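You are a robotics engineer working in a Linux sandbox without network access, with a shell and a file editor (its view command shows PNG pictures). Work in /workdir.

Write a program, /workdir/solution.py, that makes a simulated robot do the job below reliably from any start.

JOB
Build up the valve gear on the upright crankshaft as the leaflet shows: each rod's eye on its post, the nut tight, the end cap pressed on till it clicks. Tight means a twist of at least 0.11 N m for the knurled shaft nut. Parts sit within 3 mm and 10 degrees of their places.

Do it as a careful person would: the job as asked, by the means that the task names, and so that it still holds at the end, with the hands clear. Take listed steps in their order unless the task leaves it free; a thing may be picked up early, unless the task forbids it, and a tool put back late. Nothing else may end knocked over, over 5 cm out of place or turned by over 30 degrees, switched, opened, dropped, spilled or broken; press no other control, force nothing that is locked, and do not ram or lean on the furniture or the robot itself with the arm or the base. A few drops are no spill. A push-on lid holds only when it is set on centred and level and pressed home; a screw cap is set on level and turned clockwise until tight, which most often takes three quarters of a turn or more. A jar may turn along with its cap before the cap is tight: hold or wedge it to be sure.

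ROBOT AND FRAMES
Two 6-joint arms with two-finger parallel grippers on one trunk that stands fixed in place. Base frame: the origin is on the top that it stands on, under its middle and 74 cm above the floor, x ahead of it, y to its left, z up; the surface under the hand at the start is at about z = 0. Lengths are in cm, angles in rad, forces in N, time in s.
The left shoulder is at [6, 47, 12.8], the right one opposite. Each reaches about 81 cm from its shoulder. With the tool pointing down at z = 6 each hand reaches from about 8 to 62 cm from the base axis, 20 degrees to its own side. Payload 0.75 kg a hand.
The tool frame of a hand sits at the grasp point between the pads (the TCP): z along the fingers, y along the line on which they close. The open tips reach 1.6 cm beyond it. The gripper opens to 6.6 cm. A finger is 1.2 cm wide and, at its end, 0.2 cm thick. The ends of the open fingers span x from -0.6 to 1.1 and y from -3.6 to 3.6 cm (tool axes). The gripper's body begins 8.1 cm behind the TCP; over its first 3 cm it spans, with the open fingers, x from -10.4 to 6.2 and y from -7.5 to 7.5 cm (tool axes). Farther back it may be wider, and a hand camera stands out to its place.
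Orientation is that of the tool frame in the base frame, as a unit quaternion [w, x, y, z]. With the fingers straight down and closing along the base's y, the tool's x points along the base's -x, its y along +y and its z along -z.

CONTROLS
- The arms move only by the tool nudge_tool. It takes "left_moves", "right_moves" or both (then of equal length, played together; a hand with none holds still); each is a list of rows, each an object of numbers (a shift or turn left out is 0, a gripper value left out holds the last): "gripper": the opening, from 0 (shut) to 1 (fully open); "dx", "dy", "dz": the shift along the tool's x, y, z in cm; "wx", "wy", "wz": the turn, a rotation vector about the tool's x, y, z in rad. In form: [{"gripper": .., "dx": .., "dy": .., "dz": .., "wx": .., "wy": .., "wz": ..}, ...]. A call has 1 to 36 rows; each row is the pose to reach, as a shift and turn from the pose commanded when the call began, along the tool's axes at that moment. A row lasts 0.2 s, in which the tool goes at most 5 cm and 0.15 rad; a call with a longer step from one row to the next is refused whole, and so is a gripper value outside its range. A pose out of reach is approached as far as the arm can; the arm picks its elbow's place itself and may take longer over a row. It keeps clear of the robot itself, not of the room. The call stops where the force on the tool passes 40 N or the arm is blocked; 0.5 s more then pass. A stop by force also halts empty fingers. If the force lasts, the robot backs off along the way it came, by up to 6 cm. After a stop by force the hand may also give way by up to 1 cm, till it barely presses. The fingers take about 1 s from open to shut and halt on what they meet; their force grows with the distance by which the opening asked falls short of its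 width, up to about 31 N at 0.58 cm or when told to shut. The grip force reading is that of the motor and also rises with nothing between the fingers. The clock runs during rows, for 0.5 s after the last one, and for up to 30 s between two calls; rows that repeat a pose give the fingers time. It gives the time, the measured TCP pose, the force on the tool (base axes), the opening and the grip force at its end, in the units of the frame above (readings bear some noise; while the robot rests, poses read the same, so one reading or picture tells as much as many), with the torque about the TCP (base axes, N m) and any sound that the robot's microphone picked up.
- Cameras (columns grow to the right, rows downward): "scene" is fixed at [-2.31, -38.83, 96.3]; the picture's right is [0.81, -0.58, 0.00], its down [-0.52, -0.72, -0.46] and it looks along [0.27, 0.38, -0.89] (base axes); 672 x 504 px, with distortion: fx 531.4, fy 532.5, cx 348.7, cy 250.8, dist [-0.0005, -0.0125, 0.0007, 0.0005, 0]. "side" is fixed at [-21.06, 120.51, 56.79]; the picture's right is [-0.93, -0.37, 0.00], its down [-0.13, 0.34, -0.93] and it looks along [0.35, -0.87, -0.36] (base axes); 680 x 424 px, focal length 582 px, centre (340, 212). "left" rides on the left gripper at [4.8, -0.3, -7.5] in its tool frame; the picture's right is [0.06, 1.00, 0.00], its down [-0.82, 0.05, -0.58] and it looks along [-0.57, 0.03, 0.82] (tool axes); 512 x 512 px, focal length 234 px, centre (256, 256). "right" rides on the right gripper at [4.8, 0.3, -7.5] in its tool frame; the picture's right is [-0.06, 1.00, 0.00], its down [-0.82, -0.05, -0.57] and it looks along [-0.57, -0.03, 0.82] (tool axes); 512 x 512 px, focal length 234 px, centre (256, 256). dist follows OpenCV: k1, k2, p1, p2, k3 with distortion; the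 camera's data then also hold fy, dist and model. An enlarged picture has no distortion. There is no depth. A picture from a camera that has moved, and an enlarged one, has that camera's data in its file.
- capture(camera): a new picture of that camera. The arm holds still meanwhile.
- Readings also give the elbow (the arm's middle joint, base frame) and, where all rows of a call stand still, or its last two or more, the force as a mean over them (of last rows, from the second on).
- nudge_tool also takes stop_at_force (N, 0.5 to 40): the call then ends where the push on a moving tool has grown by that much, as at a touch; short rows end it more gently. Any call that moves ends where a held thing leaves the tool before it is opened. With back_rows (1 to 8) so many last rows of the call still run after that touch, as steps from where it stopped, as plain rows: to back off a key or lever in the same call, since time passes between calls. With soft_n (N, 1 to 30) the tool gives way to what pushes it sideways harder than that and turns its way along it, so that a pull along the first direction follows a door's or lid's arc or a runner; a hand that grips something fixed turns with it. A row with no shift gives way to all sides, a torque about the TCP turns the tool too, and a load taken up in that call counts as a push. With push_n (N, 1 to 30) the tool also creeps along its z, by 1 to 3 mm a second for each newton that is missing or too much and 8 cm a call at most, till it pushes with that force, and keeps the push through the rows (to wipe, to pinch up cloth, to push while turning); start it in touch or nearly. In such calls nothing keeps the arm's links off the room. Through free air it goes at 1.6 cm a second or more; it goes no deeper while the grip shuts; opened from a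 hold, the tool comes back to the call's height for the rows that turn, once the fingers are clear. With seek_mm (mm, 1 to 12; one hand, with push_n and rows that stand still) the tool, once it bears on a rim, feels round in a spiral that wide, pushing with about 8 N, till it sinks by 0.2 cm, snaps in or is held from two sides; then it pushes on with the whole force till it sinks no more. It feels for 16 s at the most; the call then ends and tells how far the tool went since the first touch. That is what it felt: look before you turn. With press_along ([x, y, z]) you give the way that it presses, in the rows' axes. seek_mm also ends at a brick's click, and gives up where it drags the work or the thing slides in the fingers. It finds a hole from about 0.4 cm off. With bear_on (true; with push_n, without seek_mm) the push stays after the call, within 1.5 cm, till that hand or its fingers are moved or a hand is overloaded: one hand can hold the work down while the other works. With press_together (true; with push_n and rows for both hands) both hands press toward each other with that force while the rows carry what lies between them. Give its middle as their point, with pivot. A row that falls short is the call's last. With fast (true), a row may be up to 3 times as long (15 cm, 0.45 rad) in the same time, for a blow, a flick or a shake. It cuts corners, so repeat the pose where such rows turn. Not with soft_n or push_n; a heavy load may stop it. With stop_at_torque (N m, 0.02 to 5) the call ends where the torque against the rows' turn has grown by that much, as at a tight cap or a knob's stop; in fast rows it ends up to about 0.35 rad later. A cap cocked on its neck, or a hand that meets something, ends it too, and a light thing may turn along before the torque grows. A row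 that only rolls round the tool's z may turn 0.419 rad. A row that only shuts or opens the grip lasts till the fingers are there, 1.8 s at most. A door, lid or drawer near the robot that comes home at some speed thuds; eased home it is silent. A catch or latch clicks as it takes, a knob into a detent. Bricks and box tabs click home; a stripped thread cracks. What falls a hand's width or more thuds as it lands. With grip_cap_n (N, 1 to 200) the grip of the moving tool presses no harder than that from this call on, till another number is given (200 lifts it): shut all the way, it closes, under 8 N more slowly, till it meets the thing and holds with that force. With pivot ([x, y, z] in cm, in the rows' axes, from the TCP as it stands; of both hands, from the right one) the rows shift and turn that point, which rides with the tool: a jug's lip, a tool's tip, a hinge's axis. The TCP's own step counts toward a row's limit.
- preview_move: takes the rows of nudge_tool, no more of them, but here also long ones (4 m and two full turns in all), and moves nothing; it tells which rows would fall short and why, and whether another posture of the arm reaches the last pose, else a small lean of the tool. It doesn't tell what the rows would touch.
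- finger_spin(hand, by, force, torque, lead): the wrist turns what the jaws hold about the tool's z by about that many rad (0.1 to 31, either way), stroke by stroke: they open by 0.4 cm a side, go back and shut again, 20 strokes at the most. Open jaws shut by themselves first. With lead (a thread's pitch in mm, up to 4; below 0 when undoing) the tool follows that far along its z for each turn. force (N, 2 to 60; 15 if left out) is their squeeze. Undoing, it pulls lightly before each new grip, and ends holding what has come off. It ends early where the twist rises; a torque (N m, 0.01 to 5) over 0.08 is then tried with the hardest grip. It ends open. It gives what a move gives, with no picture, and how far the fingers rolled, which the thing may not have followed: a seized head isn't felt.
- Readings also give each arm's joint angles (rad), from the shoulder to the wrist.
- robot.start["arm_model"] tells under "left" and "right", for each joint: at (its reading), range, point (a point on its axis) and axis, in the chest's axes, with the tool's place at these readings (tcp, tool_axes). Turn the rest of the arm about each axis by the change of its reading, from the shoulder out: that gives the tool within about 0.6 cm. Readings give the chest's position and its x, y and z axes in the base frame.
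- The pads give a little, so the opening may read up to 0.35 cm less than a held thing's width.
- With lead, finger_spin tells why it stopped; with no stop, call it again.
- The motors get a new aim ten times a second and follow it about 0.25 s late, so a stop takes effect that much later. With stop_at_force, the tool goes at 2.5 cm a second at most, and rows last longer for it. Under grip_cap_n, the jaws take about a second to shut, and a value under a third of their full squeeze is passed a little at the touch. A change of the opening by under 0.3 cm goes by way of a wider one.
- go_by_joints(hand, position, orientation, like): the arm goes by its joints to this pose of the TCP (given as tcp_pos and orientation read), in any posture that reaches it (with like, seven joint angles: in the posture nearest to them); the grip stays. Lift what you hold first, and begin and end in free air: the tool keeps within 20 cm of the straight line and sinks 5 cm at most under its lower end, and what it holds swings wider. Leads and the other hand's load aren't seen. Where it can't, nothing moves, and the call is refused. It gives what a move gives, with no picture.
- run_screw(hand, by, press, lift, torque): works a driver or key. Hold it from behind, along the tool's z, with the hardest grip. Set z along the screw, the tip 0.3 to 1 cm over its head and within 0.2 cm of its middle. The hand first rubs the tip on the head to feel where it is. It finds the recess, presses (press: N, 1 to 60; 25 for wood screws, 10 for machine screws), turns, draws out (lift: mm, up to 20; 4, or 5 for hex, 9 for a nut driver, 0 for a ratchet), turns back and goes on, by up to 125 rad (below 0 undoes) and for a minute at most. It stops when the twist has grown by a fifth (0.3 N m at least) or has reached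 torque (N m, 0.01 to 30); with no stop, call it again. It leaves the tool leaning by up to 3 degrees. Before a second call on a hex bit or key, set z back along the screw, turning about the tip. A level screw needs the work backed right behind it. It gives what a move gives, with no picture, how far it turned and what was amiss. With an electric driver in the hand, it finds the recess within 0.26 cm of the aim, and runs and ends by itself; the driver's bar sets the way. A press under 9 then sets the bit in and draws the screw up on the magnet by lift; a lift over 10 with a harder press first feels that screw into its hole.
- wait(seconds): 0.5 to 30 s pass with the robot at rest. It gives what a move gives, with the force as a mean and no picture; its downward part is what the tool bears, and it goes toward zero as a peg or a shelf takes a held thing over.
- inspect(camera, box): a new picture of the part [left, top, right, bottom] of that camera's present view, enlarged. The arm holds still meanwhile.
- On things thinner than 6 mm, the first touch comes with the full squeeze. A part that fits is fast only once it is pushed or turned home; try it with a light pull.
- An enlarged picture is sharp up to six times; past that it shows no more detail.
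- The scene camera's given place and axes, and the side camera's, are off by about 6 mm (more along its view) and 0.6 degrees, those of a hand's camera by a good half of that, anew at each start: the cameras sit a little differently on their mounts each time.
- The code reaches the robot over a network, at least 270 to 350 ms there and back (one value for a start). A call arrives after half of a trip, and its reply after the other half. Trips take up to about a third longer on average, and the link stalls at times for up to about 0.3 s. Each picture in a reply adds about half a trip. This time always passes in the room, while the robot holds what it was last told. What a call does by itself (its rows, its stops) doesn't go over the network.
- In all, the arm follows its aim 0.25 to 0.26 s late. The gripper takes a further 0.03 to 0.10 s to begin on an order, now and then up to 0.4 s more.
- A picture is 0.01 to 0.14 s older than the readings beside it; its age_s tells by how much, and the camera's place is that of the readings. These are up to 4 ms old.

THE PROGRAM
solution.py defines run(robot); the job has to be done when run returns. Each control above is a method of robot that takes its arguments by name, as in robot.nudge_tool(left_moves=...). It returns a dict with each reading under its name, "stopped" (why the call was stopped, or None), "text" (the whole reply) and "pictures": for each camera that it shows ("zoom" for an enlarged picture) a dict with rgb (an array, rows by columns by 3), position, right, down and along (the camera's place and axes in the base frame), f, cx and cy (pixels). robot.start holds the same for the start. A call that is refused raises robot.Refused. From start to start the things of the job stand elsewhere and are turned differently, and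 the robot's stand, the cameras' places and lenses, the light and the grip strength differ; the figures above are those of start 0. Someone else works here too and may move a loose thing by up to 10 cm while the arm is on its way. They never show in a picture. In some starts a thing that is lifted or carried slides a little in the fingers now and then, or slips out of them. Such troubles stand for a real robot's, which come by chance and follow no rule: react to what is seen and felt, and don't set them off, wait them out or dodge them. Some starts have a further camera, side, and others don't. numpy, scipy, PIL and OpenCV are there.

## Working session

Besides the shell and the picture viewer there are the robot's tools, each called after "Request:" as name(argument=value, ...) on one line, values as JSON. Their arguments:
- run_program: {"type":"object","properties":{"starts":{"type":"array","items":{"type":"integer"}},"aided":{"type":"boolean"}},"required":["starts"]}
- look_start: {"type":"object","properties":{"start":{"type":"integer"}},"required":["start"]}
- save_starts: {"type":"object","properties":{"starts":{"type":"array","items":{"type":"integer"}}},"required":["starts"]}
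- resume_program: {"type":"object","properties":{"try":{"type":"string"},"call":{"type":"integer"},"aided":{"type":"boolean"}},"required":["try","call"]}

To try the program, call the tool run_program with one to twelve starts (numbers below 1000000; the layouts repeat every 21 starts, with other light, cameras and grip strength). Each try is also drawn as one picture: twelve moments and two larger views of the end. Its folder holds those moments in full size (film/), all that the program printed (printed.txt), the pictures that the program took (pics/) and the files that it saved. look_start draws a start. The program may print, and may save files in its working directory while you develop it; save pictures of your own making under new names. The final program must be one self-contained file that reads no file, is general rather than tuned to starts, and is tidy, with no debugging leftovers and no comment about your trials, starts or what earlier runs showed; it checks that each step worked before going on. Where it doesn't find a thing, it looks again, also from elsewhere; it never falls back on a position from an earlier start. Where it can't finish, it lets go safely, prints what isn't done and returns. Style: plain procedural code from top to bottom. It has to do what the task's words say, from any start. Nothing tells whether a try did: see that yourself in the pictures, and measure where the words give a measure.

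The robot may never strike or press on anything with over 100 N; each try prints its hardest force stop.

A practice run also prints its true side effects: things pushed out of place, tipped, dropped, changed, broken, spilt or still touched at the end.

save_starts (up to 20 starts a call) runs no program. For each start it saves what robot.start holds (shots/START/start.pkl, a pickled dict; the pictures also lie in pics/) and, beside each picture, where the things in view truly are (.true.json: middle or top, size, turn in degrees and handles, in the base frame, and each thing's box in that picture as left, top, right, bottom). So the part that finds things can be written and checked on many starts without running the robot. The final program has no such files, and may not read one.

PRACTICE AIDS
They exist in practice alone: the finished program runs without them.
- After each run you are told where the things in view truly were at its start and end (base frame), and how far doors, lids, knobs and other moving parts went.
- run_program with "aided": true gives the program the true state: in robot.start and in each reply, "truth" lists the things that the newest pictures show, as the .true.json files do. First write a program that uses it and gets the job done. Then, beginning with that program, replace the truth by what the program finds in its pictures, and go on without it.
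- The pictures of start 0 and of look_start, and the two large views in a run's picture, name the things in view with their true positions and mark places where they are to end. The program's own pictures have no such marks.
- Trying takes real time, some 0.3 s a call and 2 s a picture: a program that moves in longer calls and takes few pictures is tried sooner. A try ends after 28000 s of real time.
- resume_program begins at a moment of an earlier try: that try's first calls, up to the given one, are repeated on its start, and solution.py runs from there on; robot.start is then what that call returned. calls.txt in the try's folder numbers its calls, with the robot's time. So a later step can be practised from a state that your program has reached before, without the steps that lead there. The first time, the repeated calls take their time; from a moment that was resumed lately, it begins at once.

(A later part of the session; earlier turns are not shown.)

Request:
run_program(starts=[39,46,47,48,49,50,51,52,53,54,55,56])

```text
start 39: the program ran to its end; ended at 1245 s after 642 calls; force stops 0; side effects: none; picture: runs/027_start39/film.png
truly, at the start (base frame, cm): bronze bearing bush middle [43.0, 18.5, 0.6], turned -178.0 degrees; bright eccentric sheave middle [43.5, 3.5, 0.6], turned -157.0 degrees; bronze strap rod middle [57.8, 21.7, 0.5], turned 10.0 degrees; black eccentric sheave middle [46.4, 10.3, 0.6], turned -54.0 degrees; bronze strap rod middle [26.7, 38.9, 0.9], turned -58.0 degrees; flanged steel collar middle [42.7, -24.7, 1.0], turned 26.0 degrees; brass pump sheave middle [19.4, 2.8, 0.6], turned 78.0 degrees; green pump rod middle [39.5, 38.2, 0.9], turned -94.0 degrees; flanged steel collar middle [33.1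, -16.9, 1.0], turned -118.0 degrees; solid flywheel middle [36.7, -36.5, 0.7], turned -105.0 degrees; black drive coupling middle [32.4, -26.4, 0.9], turned 16.0 degrees; knurled shaft nut middle [18.1, -25.9, 0.6], turned -76.0 degrees; domed end cap middle [47.0, -1.4, 0.8], turned -42.0 degrees; crankshaft stand middle [30.5, 9.5, 9.8], turned -90.0 degrees; shallow grey tray middle [35.0, -16.5, 0.7], turned -90.0 degrees; shallow red tray middle [32.3, 34.8, 0.7], turned -94.0 degrees
truly, at the end (base frame, cm): bright eccentric sheave middle [29.0, 9.9, 9.8], turned -90.0 degrees; bronze strap rod middle [29.0, 6.0, 11.1], turned -90.0 degrees; bronze strap rod middle [29.0, 12.9, 9.9], turned 90.0 degrees; flanged steel collar middle [29.0, 9.5, 12.2], turned 169.0 degrees; green pump rod middle [31.8, 9.4, 13.4], turned 0.0 degrees; solid flywheel middle [29.0, 9.5, 15.7], turned -90.0 degrees; black drive coupling middle [29.0, 9.5, 16.9], turned -95.0 degrees; knurled shaft nut middle [29.0, 9.5, 18.1], turned 160.0 degrees; domed end cap middle [29.0, 9.5, 19.7], turned 154.0 degrees; shallow red tray middle [32.3, 34.8, 0.7], turned -94.0 degrees; yellow duster middle [56.2, 42.5, 1.9], its own corners [[65.4, 48.7, 1.5], [64.6, 38.0, 0.3], [45.4, 36.5, 0.5], [60.3, 52.5, 1.5]], 30% lying open; blue sock middle [40.0, 57.0, 0.3], its own corners (two of the hem, then the upper outer ends) [[21.9, 61.3, 0.6], [39.3, 48.5, 0.2], [59.4, 58.4, 0.3], [55.6, 65.0, 0.6]], the middle of its top edge [37.2, 58.1, 0.2], 100% lying open; shallow grey tray middle [35.0, -16.5, 0.7], turned -90.0 degrees; crankshaft stand middle [30.5, 9.5, 9.8], turned -90.0 degrees; blue sock middle [40.0, 68.7, 0.3], its own corners (two of the hem, then the upper outer ends)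 [[21.9, 73.0, 0.6], [39.3, 60.2, 0.2], [59.4, 70.1, 0.3], [55.6, 76.7, 0.6]], the middle of its top edge [37.2, 69.8, 0.2], 100% lying open; valve gear leaflet middle [61.8, -6.5, 13.3], turned -87.0 degrees
wall 2162 cpu 119

start 46: the program ran to its end; ended at 912 s after 495 calls; force stops 0; side effects: none; picture: runs/027_start46/film.png
truly, at the start (base frame, cm): bronze bearing bush middle [20.4, 33.0, 0.6], turned -95.0 degrees; bright eccentric sheave middle [18.9, 14.9, 0.6], turned -32.0 degrees; bronze strap rod middle [28.0, 28.7, 0.9], turned -90.0 degrees; black eccentric sheave middle [48.4, 15.9, 0.6], turned 18.0 degrees; bronze strap rod middle [35.0, 28.7, 0.9], turned -90.0 degrees; flanged steel collar middle [31.7, -20.0, 1.0], turned -63.0 degrees; brass pump sheave middle [20.1, -17.6, 0.6], turned -63.0 degrees; green pump rod middle [42.0, 29.4, 0.9], turned -90.0 degrees; flanged steel collar middle [31.9, -28.4, 1.0], turned 26.0 degrees; solid flywheel middle [20.5, -29.6, 0.7], turned 119.0 degrees; black drive coupling middle [43.9, -5.7, 0.5], turned -120.0 degrees; knurled shaft nut middle [42.6, -11.3, 0.6], turned 68.0 degrees; domed end cap middle [13.3, -14.4, 0.8], turned -123.0 degrees; crankshaft stand middle [30.5, -0.5, 9.8], turned -90.0 degrees; shallow grey tray middle [35.1, -26.5, 0.7], turned -90.0 degrees; shallow red tray middle [35.0, 25.5, 0.7], turned -90.0 degrees
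truly, at the end (base frame, cm): bronze bearing bush middle [29.0, -0.5, 8.6], turned -133.0 degrees; bright eccentric sheave middle [29.0, -0.1, 9.8], turned -90.0 degrees; bronze strap rod middle [29.0, 3.0, 9.9], turned 90.0 degrees; black eccentric sheave middle [29.0, -0.9, 11.0], turned -90.0 degrees; bronze strap rod middle [29.0, -3.9, 11.1], turned -90.0 degrees; flanged steel collar middle [29.0, -0.5, 12.2], turned -45.0 degrees; brass pump sheave middle [29.4, -0.5, 13.3], turned -91.0 degrees; green pump rod middle [31.7, -0.5, 13.4], turned 0.0 degrees; flanged steel collar middle [29.0, -0.5, 14.5], turned 10.0 degrees; solid flywheel middle [29.0, -0.5, 15.7], turned -90.0 degrees; black drive coupling middle [29.0, -0.5, 16.9], turned -90.0 degrees; knurled shaft nut middle [29.0, -0.5, 18.1], turned 41.0 degrees; domed end cap middle [29.0, -0.5, 19.7], turned -154.0 degrees; blue sock middle [40.0, 46.9, 0.3], its own corners (two of the hem, then the upper outer ends) [[21.9, 51.3, 0.6], [39.4, 38.5, 0.2], [59.4, 48.4, 0.3], [55.7, 55.0, 0.6]], the middle of its top edge [37.2, 48.1, 0.2], 100% lying open; shallow grey tray middle [35.1, -26.5, 0.7], turned -90.0 degrees; shallow red tray middle [35.0, 25.5, 0.7], turned -90.0 degrees
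wall 1839 cpu 71

start 47: the program ran to its end; ended at 320 s after 132 calls; force stops 9, the hardest at 58 N; side effects: none; picture: runs/027_start47/film.png
truly, at the start (base frame, cm): bronze bearing bush middle [42.7, 19.6, 0.6], turned 87.0 degrees; bright eccentric sheave middle [56.3, 20.1, 0.6], turned 88.0 degrees; bronze strap rod middle [27.8, 34.9, 0.9], turned 80.0 degrees; black eccentric sheave middle [18.0, 24.6, 0.6], turned 141.0 degrees; bronze strap rod middle [35.0, 38.7, 0.9], turned -90.0 degrees; flanged steel collar middle [17.2, -21.3, 0.6], turned -116.0 degrees; brass pump sheave middle [46.3, 5.6, 0.6], turned 74.0 degrees; green pump rod middle [42.0, 39.4, 0.9], turned -90.0 degrees; flanged steel collar middle [36.9, -30.6, 0.6], turned -76.0 degrees; solid flywheel middle [44.8, 13.5, 0.7], turned 174.0 degrees; black drive coupling middle [43.4, -19.5, 0.9], turned -11.0 degrees; knurled shaft nut middle [18.8, -35.4, 0.6], turned 1.0 degrees; domed end cap middle [25.4, -21.8, 1.2], turned -160.0 degrees; crankshaft stand middle [30.5, 9.5, 9.8], turned -90.0 degrees; yellow duster middle [56.2, 42.5, 1.9], its own corners [[65.4, 48.7, 1.5], [64.6, 38.0, 0.3], [45.4, 36.5, 0.5], [60.3, 52.5, 1.5]], 30% lying open; shallow red tray middle [35.0, 35.5, 0.7], turned -90.0 degrees
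truly, at the end (base frame, cm): bronze bearing bush middle [29.0, 9.5, 8.6], turned 40.0 degrees; bright eccentric sheave middle [56.3, 20.1, 0.6], turned 88.0 degrees; bronze strap rod middle [27.8, 34.9, 0.9], turned 80.0 degrees; black eccentric sheave middle [18.0, 24.6, 0.6], turned 141.0 degrees; bronze strap rod middle [35.0, 38.7, 0.9], turned -90.0 degrees; flanged steel collar middle [17.2, -21.3, 0.6], turned -116.0 degrees; brass pump sheave middle [46.3, 5.6, 0.6], turned 74.0 degrees; green pump rod middle [42.0, 39.4, 0.9], turned -90.0 degrees; flanged steel collar middle [36.9, -30.6, 0.6], turned -76.0 degrees; solid flywheel middle [44.8, 13.5, 0.7], turned 174.0 degrees; black drive coupling middle [43.4, -19.5, 0.9], turned -11.0 degrees; knurled shaft nut middle [18.8, -35.4, 0.6], turned 1.0 degrees; domed end cap middle [25.4, -21.8, 1.2], turned -160.0 degrees; shallow red tray middle [35.0, 35.5, 0.7], turned -90.0 degrees; yellow duster middle [56.2, 42.5, 1.9], its own corners [[65.4, 48.7, 1.5], [64.6, 38.0, 0.3], [45.4, 36.5, 0.5], [60.3, 52.5, 1.5]], 30% lying open; blue sock middle [40.0, 57.0, 0.3], its own corners (two of the hem, then the upper outer ends) [[21.9, 61.3, 0.6], [39.3, 48.5, 0.2], [59.4, 58.4, 0.3], [55.6, 65.0, 0.6]], the middle of its top edge [37.2, 58.1, 0.2], 100% lying open
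wall 561 cpu 77

start 48: the program ran to its end; ended at 1225 s after 638 calls; force stops 0; side effects: none; picture: runs/027_start48/film.png
truly, at the start (base frame, cm): bronze bearing bush middle [20.7, 32.9, 0.6], turned -97.0 degrees; bright eccentric sheave middle [30.5, 22.6, 1.0], turned -15.0 degrees; bronze strap rod middle [45.5, 4.6, 0.5], turned -113.0 degrees; black eccentric sheave middle [19.0, 26.6, 0.6], turned 92.0 degrees; bronze strap rod middle [15.3, 14.5, 0.5], turned -101.0 degrees; flanged steel collar middle [32.5, -18.0, 1.0], turned 2.0 degrees; brass pump sheave middle [18.6, 1.1, 0.6], turned -176.0 degrees; green pump rod middle [37.8, 36.7, 0.9], turned -131.0 degrees; flanged steel collar middle [42.5, -39.3, 0.6], turned -104.0 degrees; solid flywheel middle [11.5, -28.2, 0.7], turned 19.0 degrees; black drive coupling middle [28.0, -23.8, 0.9], turned -91.0 degrees; knurled shaft nut middle [40.6, -4.9, 0.6], turned 40.0 degrees; domed end cap middle [38.7, -27.1, 1.2], turned 75.0 degrees; crankshaft stand middle [30.5, 4.5, 9.8], turned -90.0 degrees; shallow red tray middle [35.0, 30.5, 0.7], turned -90.0 degrees; shallow grey tray middle [35.0, -21.5, 0.7], turned -90.0 degrees
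truly, at the end (base frame, cm): bronze bearing bush middle [29.0, 4.5, 8.6], turned -144.0 degrees; bright eccentric sheave middle [29.0, 4.9, 9.8], turned -91.0 degrees; bronze strap rod middle [29.0, 1.1, 11.1], turned -90.0 degrees; black eccentric sheave middle [29.0, 4.1, 11.0], turned -91.0 degrees; bronze strap rod middle [29.0, 7.9, 9.9], turned 90.0 degrees; flanged steel collar middle [29.0, 4.5, 14.5], turned 177.0 degrees; brass pump sheave middle [29.4, 4.5, 13.3], turned -90.0 degrees; green pump rod middle [31.7, 4.4, 13.4], turned 0.0 degrees; flanged steel collar middle [29.0, 4.5, 12.2], turned -36.0 degrees; solid flywheel middle [29.0, 4.5, 15.7], turned -90.0 degrees; black drive coupling middle [29.0, 4.5, 16.9], turned -90.0 degrees; knurled shaft nut middle [29.0, 4.5, 18.1], turned -75.0 degrees; domed end cap middle [29.0, 4.5, 19.7], turned 88.0 degrees; shallow red tray middle [35.0, 30.5, 0.7], turned -90.0 degrees; yellow duster middle [56.2, 37.4, 1.9], its own corners [[65.4, 43.7, 1.5], [64.7, 33.0, 0.3], [45.4, 31.5, 0.6], [60.3, 47.4, 1.5]], 30% lying open; blue sock middle [40.0, 51.9, 0.3], its own corners (two of the hem, then the upper outer ends) [[21.9, 56.3, 0.6], [39.4, 43.5, 0.2], [59.4, 53.4, 0.3], [55.7, 60.0, 0.6]], the middle of its top edge [37.2, 53.1, 0.2], 100% lying open
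wall 2169 cpu 114

start 49: the program ran to its end; ended at 1333 s after 680 calls; force stops 0; side effects: none; picture: runs/027_start49/film.png
truly, at the start (base frame, cm): bronze bearing bush middle [15.2, 5.2, 0.6], turned 35.0 degrees; bright eccentric sheave middle [45.3, 11.4, 0.6], turned -48.0 degrees; bronze strap rod middle [12.4, 15.9, 0.5], turned -171.0 degrees; black eccentric sheave middle [38.3, 27.4, 1.0], turned 85.0 degrees; bronze strap rod middle [29.6, 36.4, 0.9], turned -110.0 degrees; flanged steel collar middle [35.5, -11.4, 1.0], turned 145.0 degrees; brass pump sheave middle [45.2, 1.5, 0.6], turned -148.0 degrees; green pump rod middle [42.0, 39.4, 0.9], turned -90.0 degrees; flanged steel collar middle [42.5, -33.3, 0.6], turned -110.0 degrees; solid flywheel middle [29.4, -25.3, 1.1], turned -7.0 degrees; black drive coupling middle [25.9, -33.2, 0.5], turned -138.0 degrees; knurled shaft nut middle [12.4, -2.1, 0.6], turned 135.0 degrees; domed end cap middle [39.3, -23.2, 1.2], turned 151.0 degrees; crankshaft stand middle [30.5, 9.5, 9.8], turned -90.0 degrees; shallow grey tray middle [35.0, -16.5, 0.7], turned -90.0 degrees; shallow red tray middle [35.0, 35.5, 0.7], turned -90.0 degrees
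truly, at the end (base frame, cm): bronze bearing bush middle [29.0, 9.5, 8.6], turned 60.0 degrees; bright eccentric sheave middle [29.0, 9.9, 9.8], turned -91.0 degrees; bronze strap rod middle [29.0, 6.0, 11.1], turned -90.0 degrees; black eccentric sheave middle [29.0, 9.1, 11.0], turned -90.0 degrees; bronze strap rod middle [29.0, 12.9, 9.9], turned 90.0 degrees; flanged steel collar middle [29.0, 9.5, 12.2], turned -47.0 degrees; brass pump sheave middle [29.4, 9.5, 13.3], turned -90.0 degrees; green pump rod middle [31.7, 9.5, 13.4], turned 0.0 degrees; flanged steel collar middle [29.0, 9.5, 14.5], turned 171.0 degrees; solid flywheel middle [29.0, 9.5, 15.7], turned -89.0 degrees; black drive coupling middle [29.0, 9.5, 16.9], turned -90.0 degrees; knurled shaft nut middle [29.0, 9.5, 18.1], turned -47.0 degrees; domed end cap middle [29.0, 9.5, 19.7], turned -55.0 degrees; shallow red tray middle [35.0, 35.5, 0.7], turned -90.0 degrees; yellow duster middle [56.2, 42.4, 1.9], its own corners [[65.4, 48.7, 1.5], [64.7, 38.0, 0.3], [45.4, 36.5, 0.6], [60.3, 52.4, 1.5]], 30% lying open; blue sock middle [40.0, 56.9, 0.3], its own corners (two of the hem, then the upper outer ends) [[21.9, 61.3, 0.6], [39.4, 48.5, 0.2], [59.4, 58.4, 0.3], [55.7, 65.0, 0.6]], the middle of its top edge [37.2, 58.1, 0.2], 100% lying open
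wall 2458 cpu 112

start 50: the program ran to its end; ended at 1572 s after 724 calls; force stops 0; side effects: none; picture: runs/027_start50/film.png
truly, at the start (base frame, cm): bronze bearing bush middle [42.2, 8.5, 0.6], turned -108.0 degrees; bright eccentric sheave middle [14.4, 30.4, 0.6], turned -15.0 degrees; bronze strap rod middle [18.7, 15.8, 0.5], turned 99.0 degrees; black eccentric sheave middle [55.3, 20.8, 0.6], turned -90.0 degrees; bronze strap rod middle [44.2, 16.6, 0.5], turned -92.0 degrees; flanged steel collar middle [35.1, -19.6, 1.0], turned 170.0 degrees; brass pump sheave middle [20.2, -4.1, 0.6], turned 179.0 degrees; green pump rod middle [39.4, 38.2, 0.9], turned 61.0 degrees; flanged steel collar middle [28.0, -16.7, 1.0], turned -97.0 degrees; solid flywheel middle [31.4, -32.0, 0.7], turned 65.0 degrees; black drive coupling middle [46.0, 1.4, 0.5], turned 119.0 degrees; knurled shaft nut middle [41.4, -23.6, 1.0], turned 119.0 degrees; domed end cap middle [13.7, -6.8, 0.8], turned -80.0 degrees; crankshaft stand middle [30.5, 9.5, 9.8], turned -90.0 degrees; shallow grey tray middle [36.1, -16.2, 0.7], turned -87.0 degrees; shallow red tray middle [35.0, 35.5, 0.7], turned -90.0 degrees
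truly, at the end (base frame, cm): bronze bearing bush middle [28.7, 9.6, 8.6], turned -109.0 degrees; bright eccentric sheave middle [28.8, 10.0, 9.8], turned -95.0 degrees; bronze strap rod middle [28.6, 6.1, 11.1], turned -91.0 degrees; black eccentric sheave middle [28.7, 9.2, 11.0], turned -93.0 degrees; bronze strap rod middle [28.8, 13.0, 9.9], turned 89.0 degrees; flanged steel collar middle [28.7, 9.6, 12.2], turned 28.0 degrees; brass pump sheave middle [29.1, 9.6, 13.3], turned -92.0 degrees; green pump rod middle [31.5, 9.5, 13.4], turned -1.0 degrees; flanged steel collar middle [28.7, 9.6, 14.5], turned 30.0 degrees; solid flywheel middle [28.7, 9.6, 15.7], turned -88.0 degrees; black drive coupling middle [28.7, 9.6, 16.9], turned -90.0 degrees; knurled shaft nut middle [28.7, 9.6, 18.8], turned 97.0 degrees; domed end cap middle [13.7, -6.8, 0.8], turned -80.0 degrees; shallow red tray middle [35.0, 35.5, 0.7], turned -90.0 degrees; yellow duster middle [56.2, 42.5, 1.9], its own corners [[65.4, 48.7, 1.5], [64.6, 38.0, 0.3], [45.4, 36.5, 0.6], [60.3, 52.5, 1.5]], 30% lying open; blue sock middle [40.0, 57.0, 0.3], its own corners (two of the hem, then the upper outer ends) [[21.9, 61.3, 0.6], [39.3, 48.5, 0.2], [59.4, 58.4, 0.3], [55.6, 65.0, 0.6]], the middle of its top edge [37.2, 58.1, 0.2], 100% lying open
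wall 2608 cpu 383

start 51: the program ran to its end; ended at 1036 s after 559 calls; force stops 0; side effects: none; picture: runs/027_start51/film.png
truly, at the start (base frame, cm): bronze bearing bush middle [19.6, 22.8, 0.6], turned 132.0 degrees; bright eccentric sheave middle [8.4, 34.3, 0.6], turned -97.0 degrees; bronze strap rod middle [28.0, 38.7, 0.9], turned -90.0 degrees; black eccentric sheave middle [55.3, 15.6, 0.6], turned -175.0 degrees; bronze strap rod middle [35.0, 38.7, 0.9], turned -90.0 degrees; flanged steel collar middle [17.9, 8.2, 0.6], turned -51.0 degrees; brass pump sheave middle [47.7, 2.9, 0.6], turned 15.0 degrees; green pump rod middle [42.0, 39.4, 0.9], turned -90.0 degrees; flanged steel collar middle [45.4, 15.2, 0.6], turned -40.0 degrees; solid flywheel middle [41.6, -12.7, 1.1], turned 92.0 degrees; black drive coupling middle [11.3, -2.0, 0.5], turned -180.0 degrees; knurled shaft nut middle [34.8, -12.6, 1.0], turned -155.0 degrees; domed end cap middle [9.6, -23.2, 0.8], turned 63.0 degrees; shallow grey tray middle [35.0, -16.5, 0.7], turned -90.0 degrees; crankshaft stand middle [30.5, 9.5, 9.8], turned -90.0 degrees; valve gear leaflet middle [62.4, -13.0, 13.3], turned -92.0 degrees
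truly, at the end (base frame, cm): bronze bearing bush middle [29.0, 9.5, 8.6], turned 159.0 degrees; bright eccentric sheave middle [29.0, 9.9, 9.8], turned -91.0 degrees; bronze strap rod middle [29.0, 12.9, 9.9], turned 90.0 degrees; black eccentric sheave middle [29.0, 9.1, 11.0], turned -90.0 degrees; bronze strap rod middle [29.1, 6.0, 11.1], turned -90.0 degrees; flanged steel collar middle [29.0, 9.5, 12.2], turned -32.0 degrees; brass pump sheave middle [29.4, 9.5, 13.3], turned -91.0 degrees; green pump rod middle [31.8, 9.5, 13.4], turned 0.0 degrees; flanged steel collar middle [29.0, 9.5, 14.5], turned -90.0 degrees; solid flywheel middle [29.0, 9.5, 15.7], turned -92.0 degrees; black drive coupling middle [29.0, 9.5, 16.9], turned -90.0 degrees; knurled shaft nut middle [29.0, 9.5, 18.1], turned -105.0 degrees; domed end cap middle [29.0, 9.5, 19.7], turned 115.0 degrees; shallow red tray middle [35.0, 35.5, 0.7], turned -90.0 degrees; yellow duster middle [56.2, 42.4, 1.9], its own corners [[65.4, 48.7, 1.5], [64.7, 38.0, 0.3], [45.4, 36.5, 0.6], [60.3, 52.4, 1.5]], 30% lying open; blue sock middle [40.0, 56.9, 0.3], its own corners (two of the hem, then the upper outer ends) [[21.9, 61.3, 0.6], [39.4, 48.5, 0.2], [59.4, 58.4, 0.3], [55.7, 65.0, 0.6]], the middle of its top edge [37.2, 58.1, 0.2], 100% lying open
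wall 1905 cpu 87

start 52: the program ran to its end; ended at 1127 s after 605 calls; force stops 0; side effects: none; picture: runs/027_start52/film.png
truly, at the start (base frame, cm): bronze bearing bush middle [39.7, 23.6, 1.0], turned -35.0 degrees; bright eccentric sheave middle [42.4, 13.6, 1.1], turned 6.0 degrees; bronze strap rod middle [34.3, 14.9, 0.9], turned 57.0 degrees; black eccentric sheave middle [37.3, 5.8, 1.0], turned -40.0 degrees; bronze strap rod middle [13.0, 5.8, 0.5], turned -68.0 degrees; flanged steel collar middle [39.6, -30.3, 1.0], turned -92.0 degrees; brass pump sheave middle [19.0, -5.6, 0.6], turned -66.0 degrees; green pump rod middle [14.4, 22.0, 0.5], turned 157.0 degrees; flanged steel collar middle [34.2, -30.7, 1.0], turned 91.0 degrees; solid flywheel middle [7.5, -23.6, 0.7], turned -36.0 degrees; black drive coupling middle [44.9, -12.3, 0.5], turned 96.0 degrees; knurled shaft nut middle [41.6, -36.1, 1.0], turned -153.0 degrees; domed end cap middle [20.5, -21.1, 0.8], turned 82.0 degrees; crankshaft stand middle [30.5, -10.5, 9.8], turned -90.0 degrees; shallow red tray middle [35.0, 15.5, 0.7], turned -90.0 degrees; shallow grey tray middle [35.3, -37.5, 0.7], turned -88.0 degrees
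truly, at the end (base frame, cm): bronze bearing bush middle [29.0, -10.5, 8.6], turned -167.0 degrees; bright eccentric sheave middle [29.0, -10.1, 9.8], turned -90.0 degrees; bronze strap rod middle [29.0, -13.8, 11.1], turned -90.0 degrees; black eccentric sheave middle [29.0, -10.8, 11.0], turned -90.0 degrees; bronze strap rod middle [29.0, -7.1, 9.9], turned 90.0 degrees; flanged steel collar middle [29.0, -10.5, 12.2], turned -30.0 degrees; brass pump sheave middle [29.4, -10.5, 13.3], turned -91.0 degrees; green pump rod middle [31.8, -10.4, 13.4], turned 0.0 degrees; flanged steel collar middle [29.0, -10.5, 14.5], turned 125.0 degrees; solid flywheel middle [29.0, -10.5, 15.7], turned -90.0 degrees; black drive coupling middle [29.0, -10.5, 16.9], turned -90.0 degrees; knurled shaft nut middle [29.0, -10.5, 18.1], turned -29.0 degrees; domed end cap middle [29.0, -10.5, 19.7], turned 60.0 degrees; shallow grey tray middle [35.3, -37.5, 0.7], turned -88.0 degrees; blue sock middle [40.0, 37.0, 0.3], its own corners (two of the hem, then the upper outer ends) [[21.9, 41.3, 0.6], [39.4, 28.5, 0.2], [59.4, 38.4, 0.3], [55.6, 45.0, 0.6]], the middle of its top edge [37.2, 38.1, 0.2], 100% lying open; valve gear leaflet middle [60.2, -27.8, 13.3], turned -85.0 degrees
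wall 2171 cpu 92

start 53: the program ran to its end; ended at 1272 s after 682 calls; force stops 0; side effects: none; picture: runs/027_start53/film.png
truly, at the start (base frame, cm): bronze bearing bush middle [36.3, 4.5, 0.6], turned -173.0 degrees; bright eccentric sheave middle [14.0, 18.0, 0.6], turned 174.0 degrees; bronze strap rod middle [13.4, 26.1, 0.5], turned 174.0 degrees; black eccentric sheave middle [53.4, 25.7, 0.6], turned 114.0 degrees; bronze strap rod middle [25.9, 39.2, 0.9], turned 42.0 degrees; brass pump sheave middle [13.9, -30.8, 0.6], turned -154.0 degrees; green pump rod middle [38.8, 19.2, 0.5], turned 4.0 degrees; flanged steel collar middle [30.0, -9.1, 1.0], turned -136.0 degrees; solid flywheel middle [37.8, -12.8, 1.1], turned 0.0 degrees; black drive coupling middle [14.8, -2.5, 0.5], turned -161.0 degrees; knurled shaft nut middle [22.5, -19.3, 1.0], turned 48.0 degrees; domed end cap middle [16.4, 3.1, 0.8], turned -20.0 degrees; crankshaft stand middle [25.5, 9.5, 9.8], turned -90.0 degrees; shallow grey tray middle [30.0, -16.5, 0.7], turned -90.0 degrees; valve gear leaflet middle [56.3, -8.8, 13.3], turned -85.0 degrees; shallow red tray middle [30.0, 35.5, 0.7], turned -90.0 degrees
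truly, at the end (base frame, cm): bronze bearing bush middle [24.0, 9.5, 8.6], turned -172.0 degrees; bright eccentric sheave middle [24.0, 9.9, 9.8], turned -90.0 degrees; bronze strap rod middle [24.0, 12.9, 9.9], turned 90.0 degrees; black eccentric sheave middle [24.0, 9.1, 11.0], turned -90.0 degrees; bronze strap rod middle [24.0, 6.1, 11.1], turned -90.0 degrees; brass pump sheave middle [24.4, 9.5, 13.3], turned -90.0 degrees; green pump rod middle [26.8, 9.5, 13.4], turned 0.0 degrees; flanged steel collar middle [24.0, 9.5, 14.5], turned 72.0 degrees; solid flywheel middle [24.0, 9.5, 15.7], turned -89.0 degrees; black drive coupling middle [24.0, 9.5, 16.9], turned -90.0 degrees; knurled shaft nut middle [24.0, 9.5, 18.1], turned -58.0 degrees; domed end cap middle [24.0, 9.5, 19.7], turned 46.0 degrees; yellow duster middle [51.2, 42.5, 1.9], its own corners [[60.4, 48.7, 1.5], [59.6, 38.0, 0.3], [40.4, 36.5, 0.6], [55.3, 52.5, 1.5]], 30% lying open; shallow red tray middle [30.0, 35.5, 0.7], turned -90.0 degrees; blue sock middle [35.0, 57.0, 0.3], its own corners (two of the hem, then the upper outer ends) [[16.9, 61.3, 0.6], [34.3, 48.5, 0.2], [54.4, 58.4, 0.3], [50.6, 65.0, 0.6]], the middle of its top edge [32.2, 58.1, 0.2], 100% lying open; shallow grey tray middle [30.0, -16.5, 0.7], turned -90.0 degrees
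wall 2396 cpu 241

start 54: the program ran to its end; ended at 1204 s after 640 calls; force stops 0; side effects: none; picture: runs/027_start54/film.png
truly, at the start (base frame, cm): bronze bearing bush middle [40.7, 19.0, 0.6], turned 166.0 degrees; bright eccentric sheave middle [17.1, 23.6, 0.6], turned 32.0 degrees; bronze strap rod middle [28.0, 38.7, 0.9], turned -90.0 degrees; black eccentric sheave middle [38.8, 45.0, 1.1], turned 110.0 degrees; bronze strap rod middle [37.1, 37.2, 0.9], turned -19.0 degrees; flanged steel collar middle [33.6, -13.6, 1.0], turned 63.0 degrees; brass pump sheave middle [42.0, 12.1, 0.6], turned 3.0 degrees; green pump rod middle [54.1, 18.9, 0.5], turned -175.0 degrees; flanged steel collar middle [11.0, -2.2, 0.6], turned -112.0 degrees; solid flywheel middle [42.7, -0.5, 0.7], turned 94.0 degrees; black drive coupling middle [41.3, -26.4, 0.9], turned -117.0 degrees; knurled shaft nut middle [22.2, -23.8, 0.6], turned 22.0 degrees; domed end cap middle [29.4, -18.4, 1.2], turned 11.0 degrees; shallow red tray middle [35.0, 35.5, 0.7], turned -90.0 degrees; crankshaft stand middle [30.5, 9.5, 9.8], turned -90.0 degrees; shallow grey tray middle [35.0, -16.5, 0.7], turned -90.0 degrees
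truly, at the end (base frame, cm): bronze bearing bush middle [29.0, 9.5, 8.6], turned 176.0 degrees; bright eccentric sheave middle [29.0, 9.9, 9.8], turned -90.0 degrees; bronze strap rod middle [29.0, 13.0, 9.9], turned 90.0 degrees; black eccentric sheave middle [29.0, 9.1, 11.0], turned -89.0 degrees; bronze strap rod middle [29.0, 6.1, 11.1], turned -90.0 degrees; flanged steel collar middle [29.0, 9.5, 12.2], turned 30.0 degrees; brass pump sheave middle [29.4, 9.5, 13.3], turned -89.0 degrees; green pump rod middle [31.8, 9.5, 13.4], turned 0.0 degrees; flanged steel collar middle [29.0, 9.5, 14.5], turned -26.0 degrees; solid flywheel middle [29.0, 9.5, 15.7], turned -91.0 degrees; black drive coupling middle [29.0, 9.5, 16.9], turned -90.0 degrees; knurled shaft nut middle [29.0, 9.5, 18.1], turned -85.0 degrees; domed end cap middle [29.0, 9.5, 19.7], turned 155.0 degrees; shallow red tray middle [35.0, 35.5, 0.7], turned -90.0 degrees; yellow duster middle [56.2, 42.4, 1.9], its own corners [[65.4, 48.7, 1.5], [64.7, 38.0, 0.3], [45.4, 36.5, 0.6], [60.3, 52.4, 1.5]], 30% lying open; blue sock middle [40.0, 56.9, 0.3], its own corners (two of the hem, then the upper outer ends) [[21.9, 61.3, 0.6], [39.4, 48.5, 0.2], [59.4, 58.4, 0.3], [55.7, 65.0, 0.6]], the middle of its top edge [37.2, 58.1, 0.2], 100% lying open
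wall 2208 cpu 101

start 55: the program ran to its end; ended at 1312 s after 701 calls; force stops 0; side effects: none; picture: runs/027_start55/film.png
truly, at the start (base frame, cm): bronze bearing bush middle [55.1, 18.9, 0.6], turned -55.0 degrees; bright eccentric sheave middle [21.2, 43.2, 0.6], turned 11.0 degrees; bronze strap rod middle [19.3, 33.5, 0.5], turned -88.0 degrees; black eccentric sheave middle [34.7, 25.6, 1.0], turned 2.0 degrees; bronze strap rod middle [35.0, 38.7, 0.9], turned -90.0 degrees; flanged steel collar middle [43.8, -0.1, 0.6], turned -117.0 degrees; brass pump sheave middle [40.2, -32.4, 0.6], turned 70.0 degrees; green pump rod middle [44.1, 10.7, 0.5], turned 71.0 degrees; flanged steel collar middle [28.2, -17.9, 1.0], turned 85.0 degrees; solid flywheel middle [40.8, -17.3, 1.1], turned -90.0 degrees; black drive coupling middle [43.7, -26.4, 0.9], turned 128.0 degrees; knurled shaft nut middle [19.9, -35.5, 0.6], turned -23.0 degrees; domed end cap middle [38.2, -26.9, 1.2], turned 26.0 degrees; crankshaft stand middle [30.5, 9.5, 9.8], turned -90.0 degrees; shallow grey tray middle [35.0, -16.5, 0.7], turned -90.0 degrees; valve gear leaflet middle [61.2, -12.6, 13.3], turned -88.0 degrees
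truly, at the end (base frame, cm): bright eccentric sheave middle [29.0, 9.9, 9.8], turned -91.0 degrees; bronze strap rod middle [29.1, 6.1, 11.1], turned -90.0 degrees; black eccentric sheave middle [29.0, 9.1, 11.0], turned -90.0 degrees; bronze strap rod middle [29.0, 13.0, 9.9], turned 90.0 degrees; flanged steel collar middle [29.0, 9.5, 12.2], turned 14.0 degrees; brass pump sheave middle [29.4, 9.5, 13.3], turned -90.0 degrees; green pump rod middle [31.8, 9.5, 13.4], turned 0.0 degrees; flanged steel collar middle [29.0, 9.5, 14.5], turned 131.0 degrees; solid flywheel middle [29.0, 9.5, 15.7], turned -90.0 degrees; black drive coupling middle [29.0, 9.5, 16.9], turned -90.0 degrees; knurled shaft nut middle [29.0, 9.5, 18.1], turned -54.0 degrees; domed end cap middle [29.0, 9.5, 19.7], turned 100.0 degrees; shallow red tray middle [35.0, 35.5, 0.7], turned -90.0 degrees; yellow duster middle [56.2, 42.4, 1.9], its own corners [[65.4, 48.7, 1.5], [64.7, 38.0, 0.3], [45.4, 36.5, 0.6], [60.3, 52.4, 1.5]], 30% lying open; blue sock middle [40.0, 56.9, 0.3], its own corners (two of the hem, then the upper outer ends) [[21.9, 61.3, 0.6], [39.4, 48.5, 0.2], [59.4, 58.4, 0.3], [55.7, 65.0, 0.6]], the middle of its top edge [37.2, 58.1, 0.2], 100% lying open; shallow grey tray middle [35.4, -17.3, 0.7], turned -91.0 degrees
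wall 2341 cpu 150

start 56: the program ran to its end; ended at 1013 s after 550 calls; force stops 0; side effects: none; picture: runs/027_start56/film.png
truly, at the start (base frame, cm): bronze bearing bush middle [45.2, -4.0, 0.6], turned 8.0 degrees; bright eccentric sheave middle [37.3, 18.2, 1.0], turned 83.0 degrees; bronze strap rod middle [16.2, 25.1, 0.5], turned -172.0 degrees; black eccentric sheave middle [10.0, 13.7, 0.6], turned 156.0 degrees; bronze strap rod middle [35.0, 28.7, 0.9], turned -90.0 degrees; flanged steel collar middle [10.1, -21.8, 0.6], turned -116.0 degrees; brass pump sheave middle [46.8, 2.6, 0.6], turned -126.0 degrees; green pump rod middle [42.0, 29.4, 0.9], turned -90.0 degrees; flanged steel collar middle [31.1, -17.0, 1.0], turned -123.0 degrees; solid flywheel middle [14.3, 0.7, 0.7], turned 47.0 degrees; black drive coupling middle [9.4, -35.3, 0.5], turned 68.0 degrees; knurled shaft nut middle [37.8, -17.8, 1.0], turned -84.0 degrees; domed end cap middle [39.3, -10.2, 0.8], turned -174.0 degrees; crankshaft stand middle [30.5, -0.5, 9.8], turned -90.0 degrees; shallow red tray middle [35.0, 25.5, 0.7], turned -90.0 degrees; shallow grey tray middle [36.3, -25.7, 0.7], turned -89.0 degrees
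truly, at the end (base frame, cm): bronze bearing bush middle [29.0, -0.5, 8.6], turned -2.0 degrees; bright eccentric sheave middle [29.0, -0.1, 9.8], turned -93.0 degrees; bronze strap rod middle [29.0, -3.9, 11.1], turned -90.0 degrees; black eccentric sheave middle [29.0, -0.9, 11.0], turned -91.0 degrees; bronze strap rod middle [29.0, 2.9, 9.9], turned 90.0 degrees; flanged steel collar middle [29.0, -0.5, 12.2], turned -133.0 degrees; brass pump sheave middle [29.4, -0.5, 13.3], turned -90.0 degrees; green pump rod middle [31.8, -0.5, 13.4], turned 0.0 degrees; flanged steel collar middle [29.0, -0.5, 14.5], turned -116.0 degrees; solid flywheel middle [29.0, -0.5, 15.7], turned -91.0 degrees; black drive coupling middle [29.0, -0.5, 16.9], turned -91.0 degrees; knurled shaft nut middle [29.0, -0.5, 18.1], turned -138.0 degrees; domed end cap middle [29.0, -0.5, 19.7], turned -93.0 degrees; blue sock middle [40.0, 46.9, 0.3], its own corners (two of the hem, then the upper outer ends) [[21.9, 51.3, 0.6], [39.4, 38.5, 0.2], [59.4, 48.4, 0.3], [55.7, 55.0, 0.6]], the middle of its top edge [37.2, 48.1, 0.2], 100% lying open; shallow grey tray middle [36.3, -25.7, 0.7], turned -89.0 degrees; shallow red tray middle [35.0, 25.5, 0.7], turned -90.0 degrees
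wall 2038 cpu 83
```

```bash
cd /workdir; F='TROUBLE|GONE|UNREACH|MOVED|REFUSED|Not done|not parked|shaft |Traceback|drag|tight '; for s in 39 46 47 48 49 50 51 52 53 54 55 56; do echo == $s $(grep -c DONE runs/027_start$s/out.txt); grep -E "$F" runs/027_start$s/out.txt | cut -c1-170 | head -22; done
```

```text
== 39 13
[94] TROUBLE the fingers did not close on the bright sheave
[189] TROUBLE the fingers did not close on the bronze rod
[198] take bronze rod left drag [64.764 20.478  0.081] tilt 0.00 lean 0.50 gap 1.00 
[457] TROUBLE the left arm was stopped: stopped in row 8 (left hand): the held thing left the tool; the commanded pose is now the measured one
[465] shaft coupling 0.84 (array([-0.006, -0.066,  0.042,  0.003, -0.004, -0.083]), [0.84, 0.53, 0.84, 0.38], '')
[587] tight 37.6 [ 0.06  0.03  0.06 -0.    0.04  0.05  0.01  0.    0.03  0.03  0.11  0.21  0.21  0.26] [-0.005 -0.038 17.403]
== 46 13
[468] tight 38.3 [ 0.04  0.02 -0.    0.04 -0.02  0.06  0.04  0.06  0.03  0.    0.06  0.04  0.09  0.14  0.18  0.23  0.19] [-0.192 -0.109 17.694]
== 47 1
[103] TROUBLE the right arm was stopped: stopped in row 25 (right hand): the force on the tool passed its limit at 52 N (the readings are from after the stop); the comman
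[105] TROUBLE the right arm was stopped: stopped in row 11 (right hand): the force on the tool passed its limit at 46 N (the readings are from after the stop); the comman
[108] TROUBLE the right arm was stopped: stopped in row 6 (right hand): the force on the tool passed its limit at 40 N (the readings are from after the stop); the command
[111] TROUBLE the right arm was stopped: stopped in row 7 (right hand): the arm was blocked (hand on something outside); the commanded pose is now the measured one
[114] TROUBLE the right arm was stopped: stopped (right hand): the force on the tool passed its limit at 49 N (the readings are from after the stop); the commanded pose i
[117] TROUBLE the right arm was stopped: stopped in row 11 (right hand): the force on the tool passed its limit at 40 N (the readings are from after the stop); the comman
[119] TROUBLE the right arm was stopped: stopped in row 12 (right hand): the force on the tool passed its limit at 47 N (the readings are from after the stop); the comman
[123] TROUBLE the right arm was stopped: stopped in row 11 (right hand): the force on the tool passed its limit at 46 N (the readings are from after the stop); the comman
[126] TROUBLE the right arm was stopped: stopped in row 7 (right hand): the force on the tool passed its limit at 56 N (the readings are from after the stop); the command
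[130] TROUBLE the right arm was stopped: stopped (right hand): the force on the tool passed its limit at 58 N (the readings are from after the stop); the commanded pose i
[130] Not done, because the right arm was stopped: stopped (right hand): the force on the tool passed its limit at 58 N (the readings are from after the stop); the comman
== 48 13
[65] TROUBLE the fingers did not close on the bush
[73] TROUBLE the left arm was stopped: left hand out of reach, approached as far as the arm can
[162] TROUBLE the black sheave jams on the way down
[593] tight 38.0 [0.02 0.02 0.01 0.02 0.04 0.01 0.04 0.05 0.04 0.04 0.07 0.04 0.12 0.19 0.25 0.24] [-0.011 -0.038 17.364]
== 49 13
[424] TROUBLE the left arm was stopped: stopped in row 1 (left hand): the held thing left the tool; the commanded pose is now the measured one
[450] TROUBLE the left arm was stopped: stopped in row 14 (left hand): the held thing left the tool; the commanded pose is now the measured one
[500] TROUBLE the left arm was stopped: stopped in row 1 (left hand): the held thing left the tool; the commanded pose is now the measured one
[638] tight 38.1 [ 0.04 -0.01  0.02  0.06  0.04  0.04  0.03  0.02  0.03  0.04  0.01  0.06  0.09  0.18  0.25  0.25] [-0.027  0.141 17.588]
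== 50 11
[118] TROUBLE the bright sheave does not go on
[125] shaft bright sheave 0.74 (array([-0.274,  0.062,  7.566, -0.208, -0.061,  0.011]), [0.49, 0.48, 0.74, 0.32], '')
[139] TROUBLE the bright sheave does not go on
[239] TROUBLE the bronze rod is not on its seat
[244] shaft bronze rod 0.83 (array([ 0.114,  0.336,  0.028,  0.008, -0.022, -0.022]), [0.82, 0.83, 0.44, 0.32], '')
[277] TROUBLE the bronze rod is not on its seat
[282] shaft bronze rod 0.84 (array([ 0.082,  0.247,  0.073, -0.012, -0.044, -0.013]), [0.84, 0.84, 0.36, 0.34], '')
[512] GONE flywheel [ 30.889 -31.794   0.707] 1.1359550335355697
[639] TROUBLE the nut is not on its seat
[644] shaft nut 0.62 (array([-0.357,  0.139,  0.978,  0.008,  0.048,  0.001]), [0.61, 0.62, 0.44], '')
[723] TROUBLE the nut is not found within reach
[723] Not done, because the nut is not found within reach: nut, cap.
== 51 13
[89] GONE bright sheave [ 8.502 34.235  0.589] 0.8703626282197006
[128] TROUBLE the left arm was stopped: stopped in row 7 (left hand): the held thing left the tool; the commanded pose is now the measured one
[511] tight 38.3 [0.01 0.01 0.01 0.   0.01 0.03 0.06 0.03 0.03 0.06 0.03 0.01 0.1  0.24 0.24 0.19 0.2 ] [ 0.015  0.01  17.413]
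== 52 13
[130] TROUBLE the fingers did not close on the bright sheave
[577] tight 37.7 [-0.01  0.03  0.05  0.05  0.04  0.04  0.03  0.05  0.03  0.03  0.05  0.15  0.25  0.22  0.28] [ 0.064  0.123 17.581]
== 53 13
[265] TROUBLE the left arm was stopped: stopped in row 7 (left hand): the held thing left the tool; the commanded pose is now the measured one
[312] TROUBLE the left arm was stopped: stopped in row 6 (left hand): the held thing left the tool; the commanded pose is now the measured one
[455] TROUBLE the flywheel is not seen in the fingers
[650] tight 38.0 [ 0.03  0.05 -0.01  0.04  0.05  0.01  0.03  0.08  0.06  0.07  0.05  0.06  0.17  0.23  0.25  0.23] [ 0.032 -0.127 17.419]
== 54 13
[356] TROUBLE the left arm was stopped: stopped in row 9 (left hand): the held thing left the tool; the commanded pose is now the measured one
[594] tight 37.7 [ 0.04  0.03  0.04 -0.01  0.03  0.06  0.07  0.07  0.02  0.01  0.09  0.18  0.22  0.21  0.2 ] [ 0.042  0.034 17.535]
== 55 13
[143] TROUBLE the fingers did not close on the black sheave
[341] TROUBLE the left arm was stopped: stopped in row 1 (left hand): the held thing left the tool; the commanded pose is now the measured one
[408] TROUBLE the left arm was stopped: stopped in row 6 (left hand): the held thing left the tool; the commanded pose is now the measured one
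[449] TROUBLE the fingers did not close on the coupling
[460] TROUBLE the fingers did not close on the coupling
[477] TROUBLE the fingers did not close on the coupling
[551] TROUBLE the left arm was stopped: stopped in row 8 (left hand): the held thing left the tool; the commanded pose is now the measured one
[657] tight 37.6 [0.06 0.08 0.02 0.06 0.05 0.05 0.   0.07 0.03 0.03 0.11 0.24 0.23 0.33] [ 0.019  0.002 17.501]
== 56 13
[170] TROUBLE the left arm was stopped: stopped in row 10 (left hand): the held thing left the tool; the commanded pose is now the measured one
[516] tight 38.0 [ 0.08  0.06  0.08  0.05  0.06  0.04  0.04  0.01 -0.05  0.06  0.02  0.06  0.22  0.18  0.27  0.28] [ 0.024  0.007 17.453]
```

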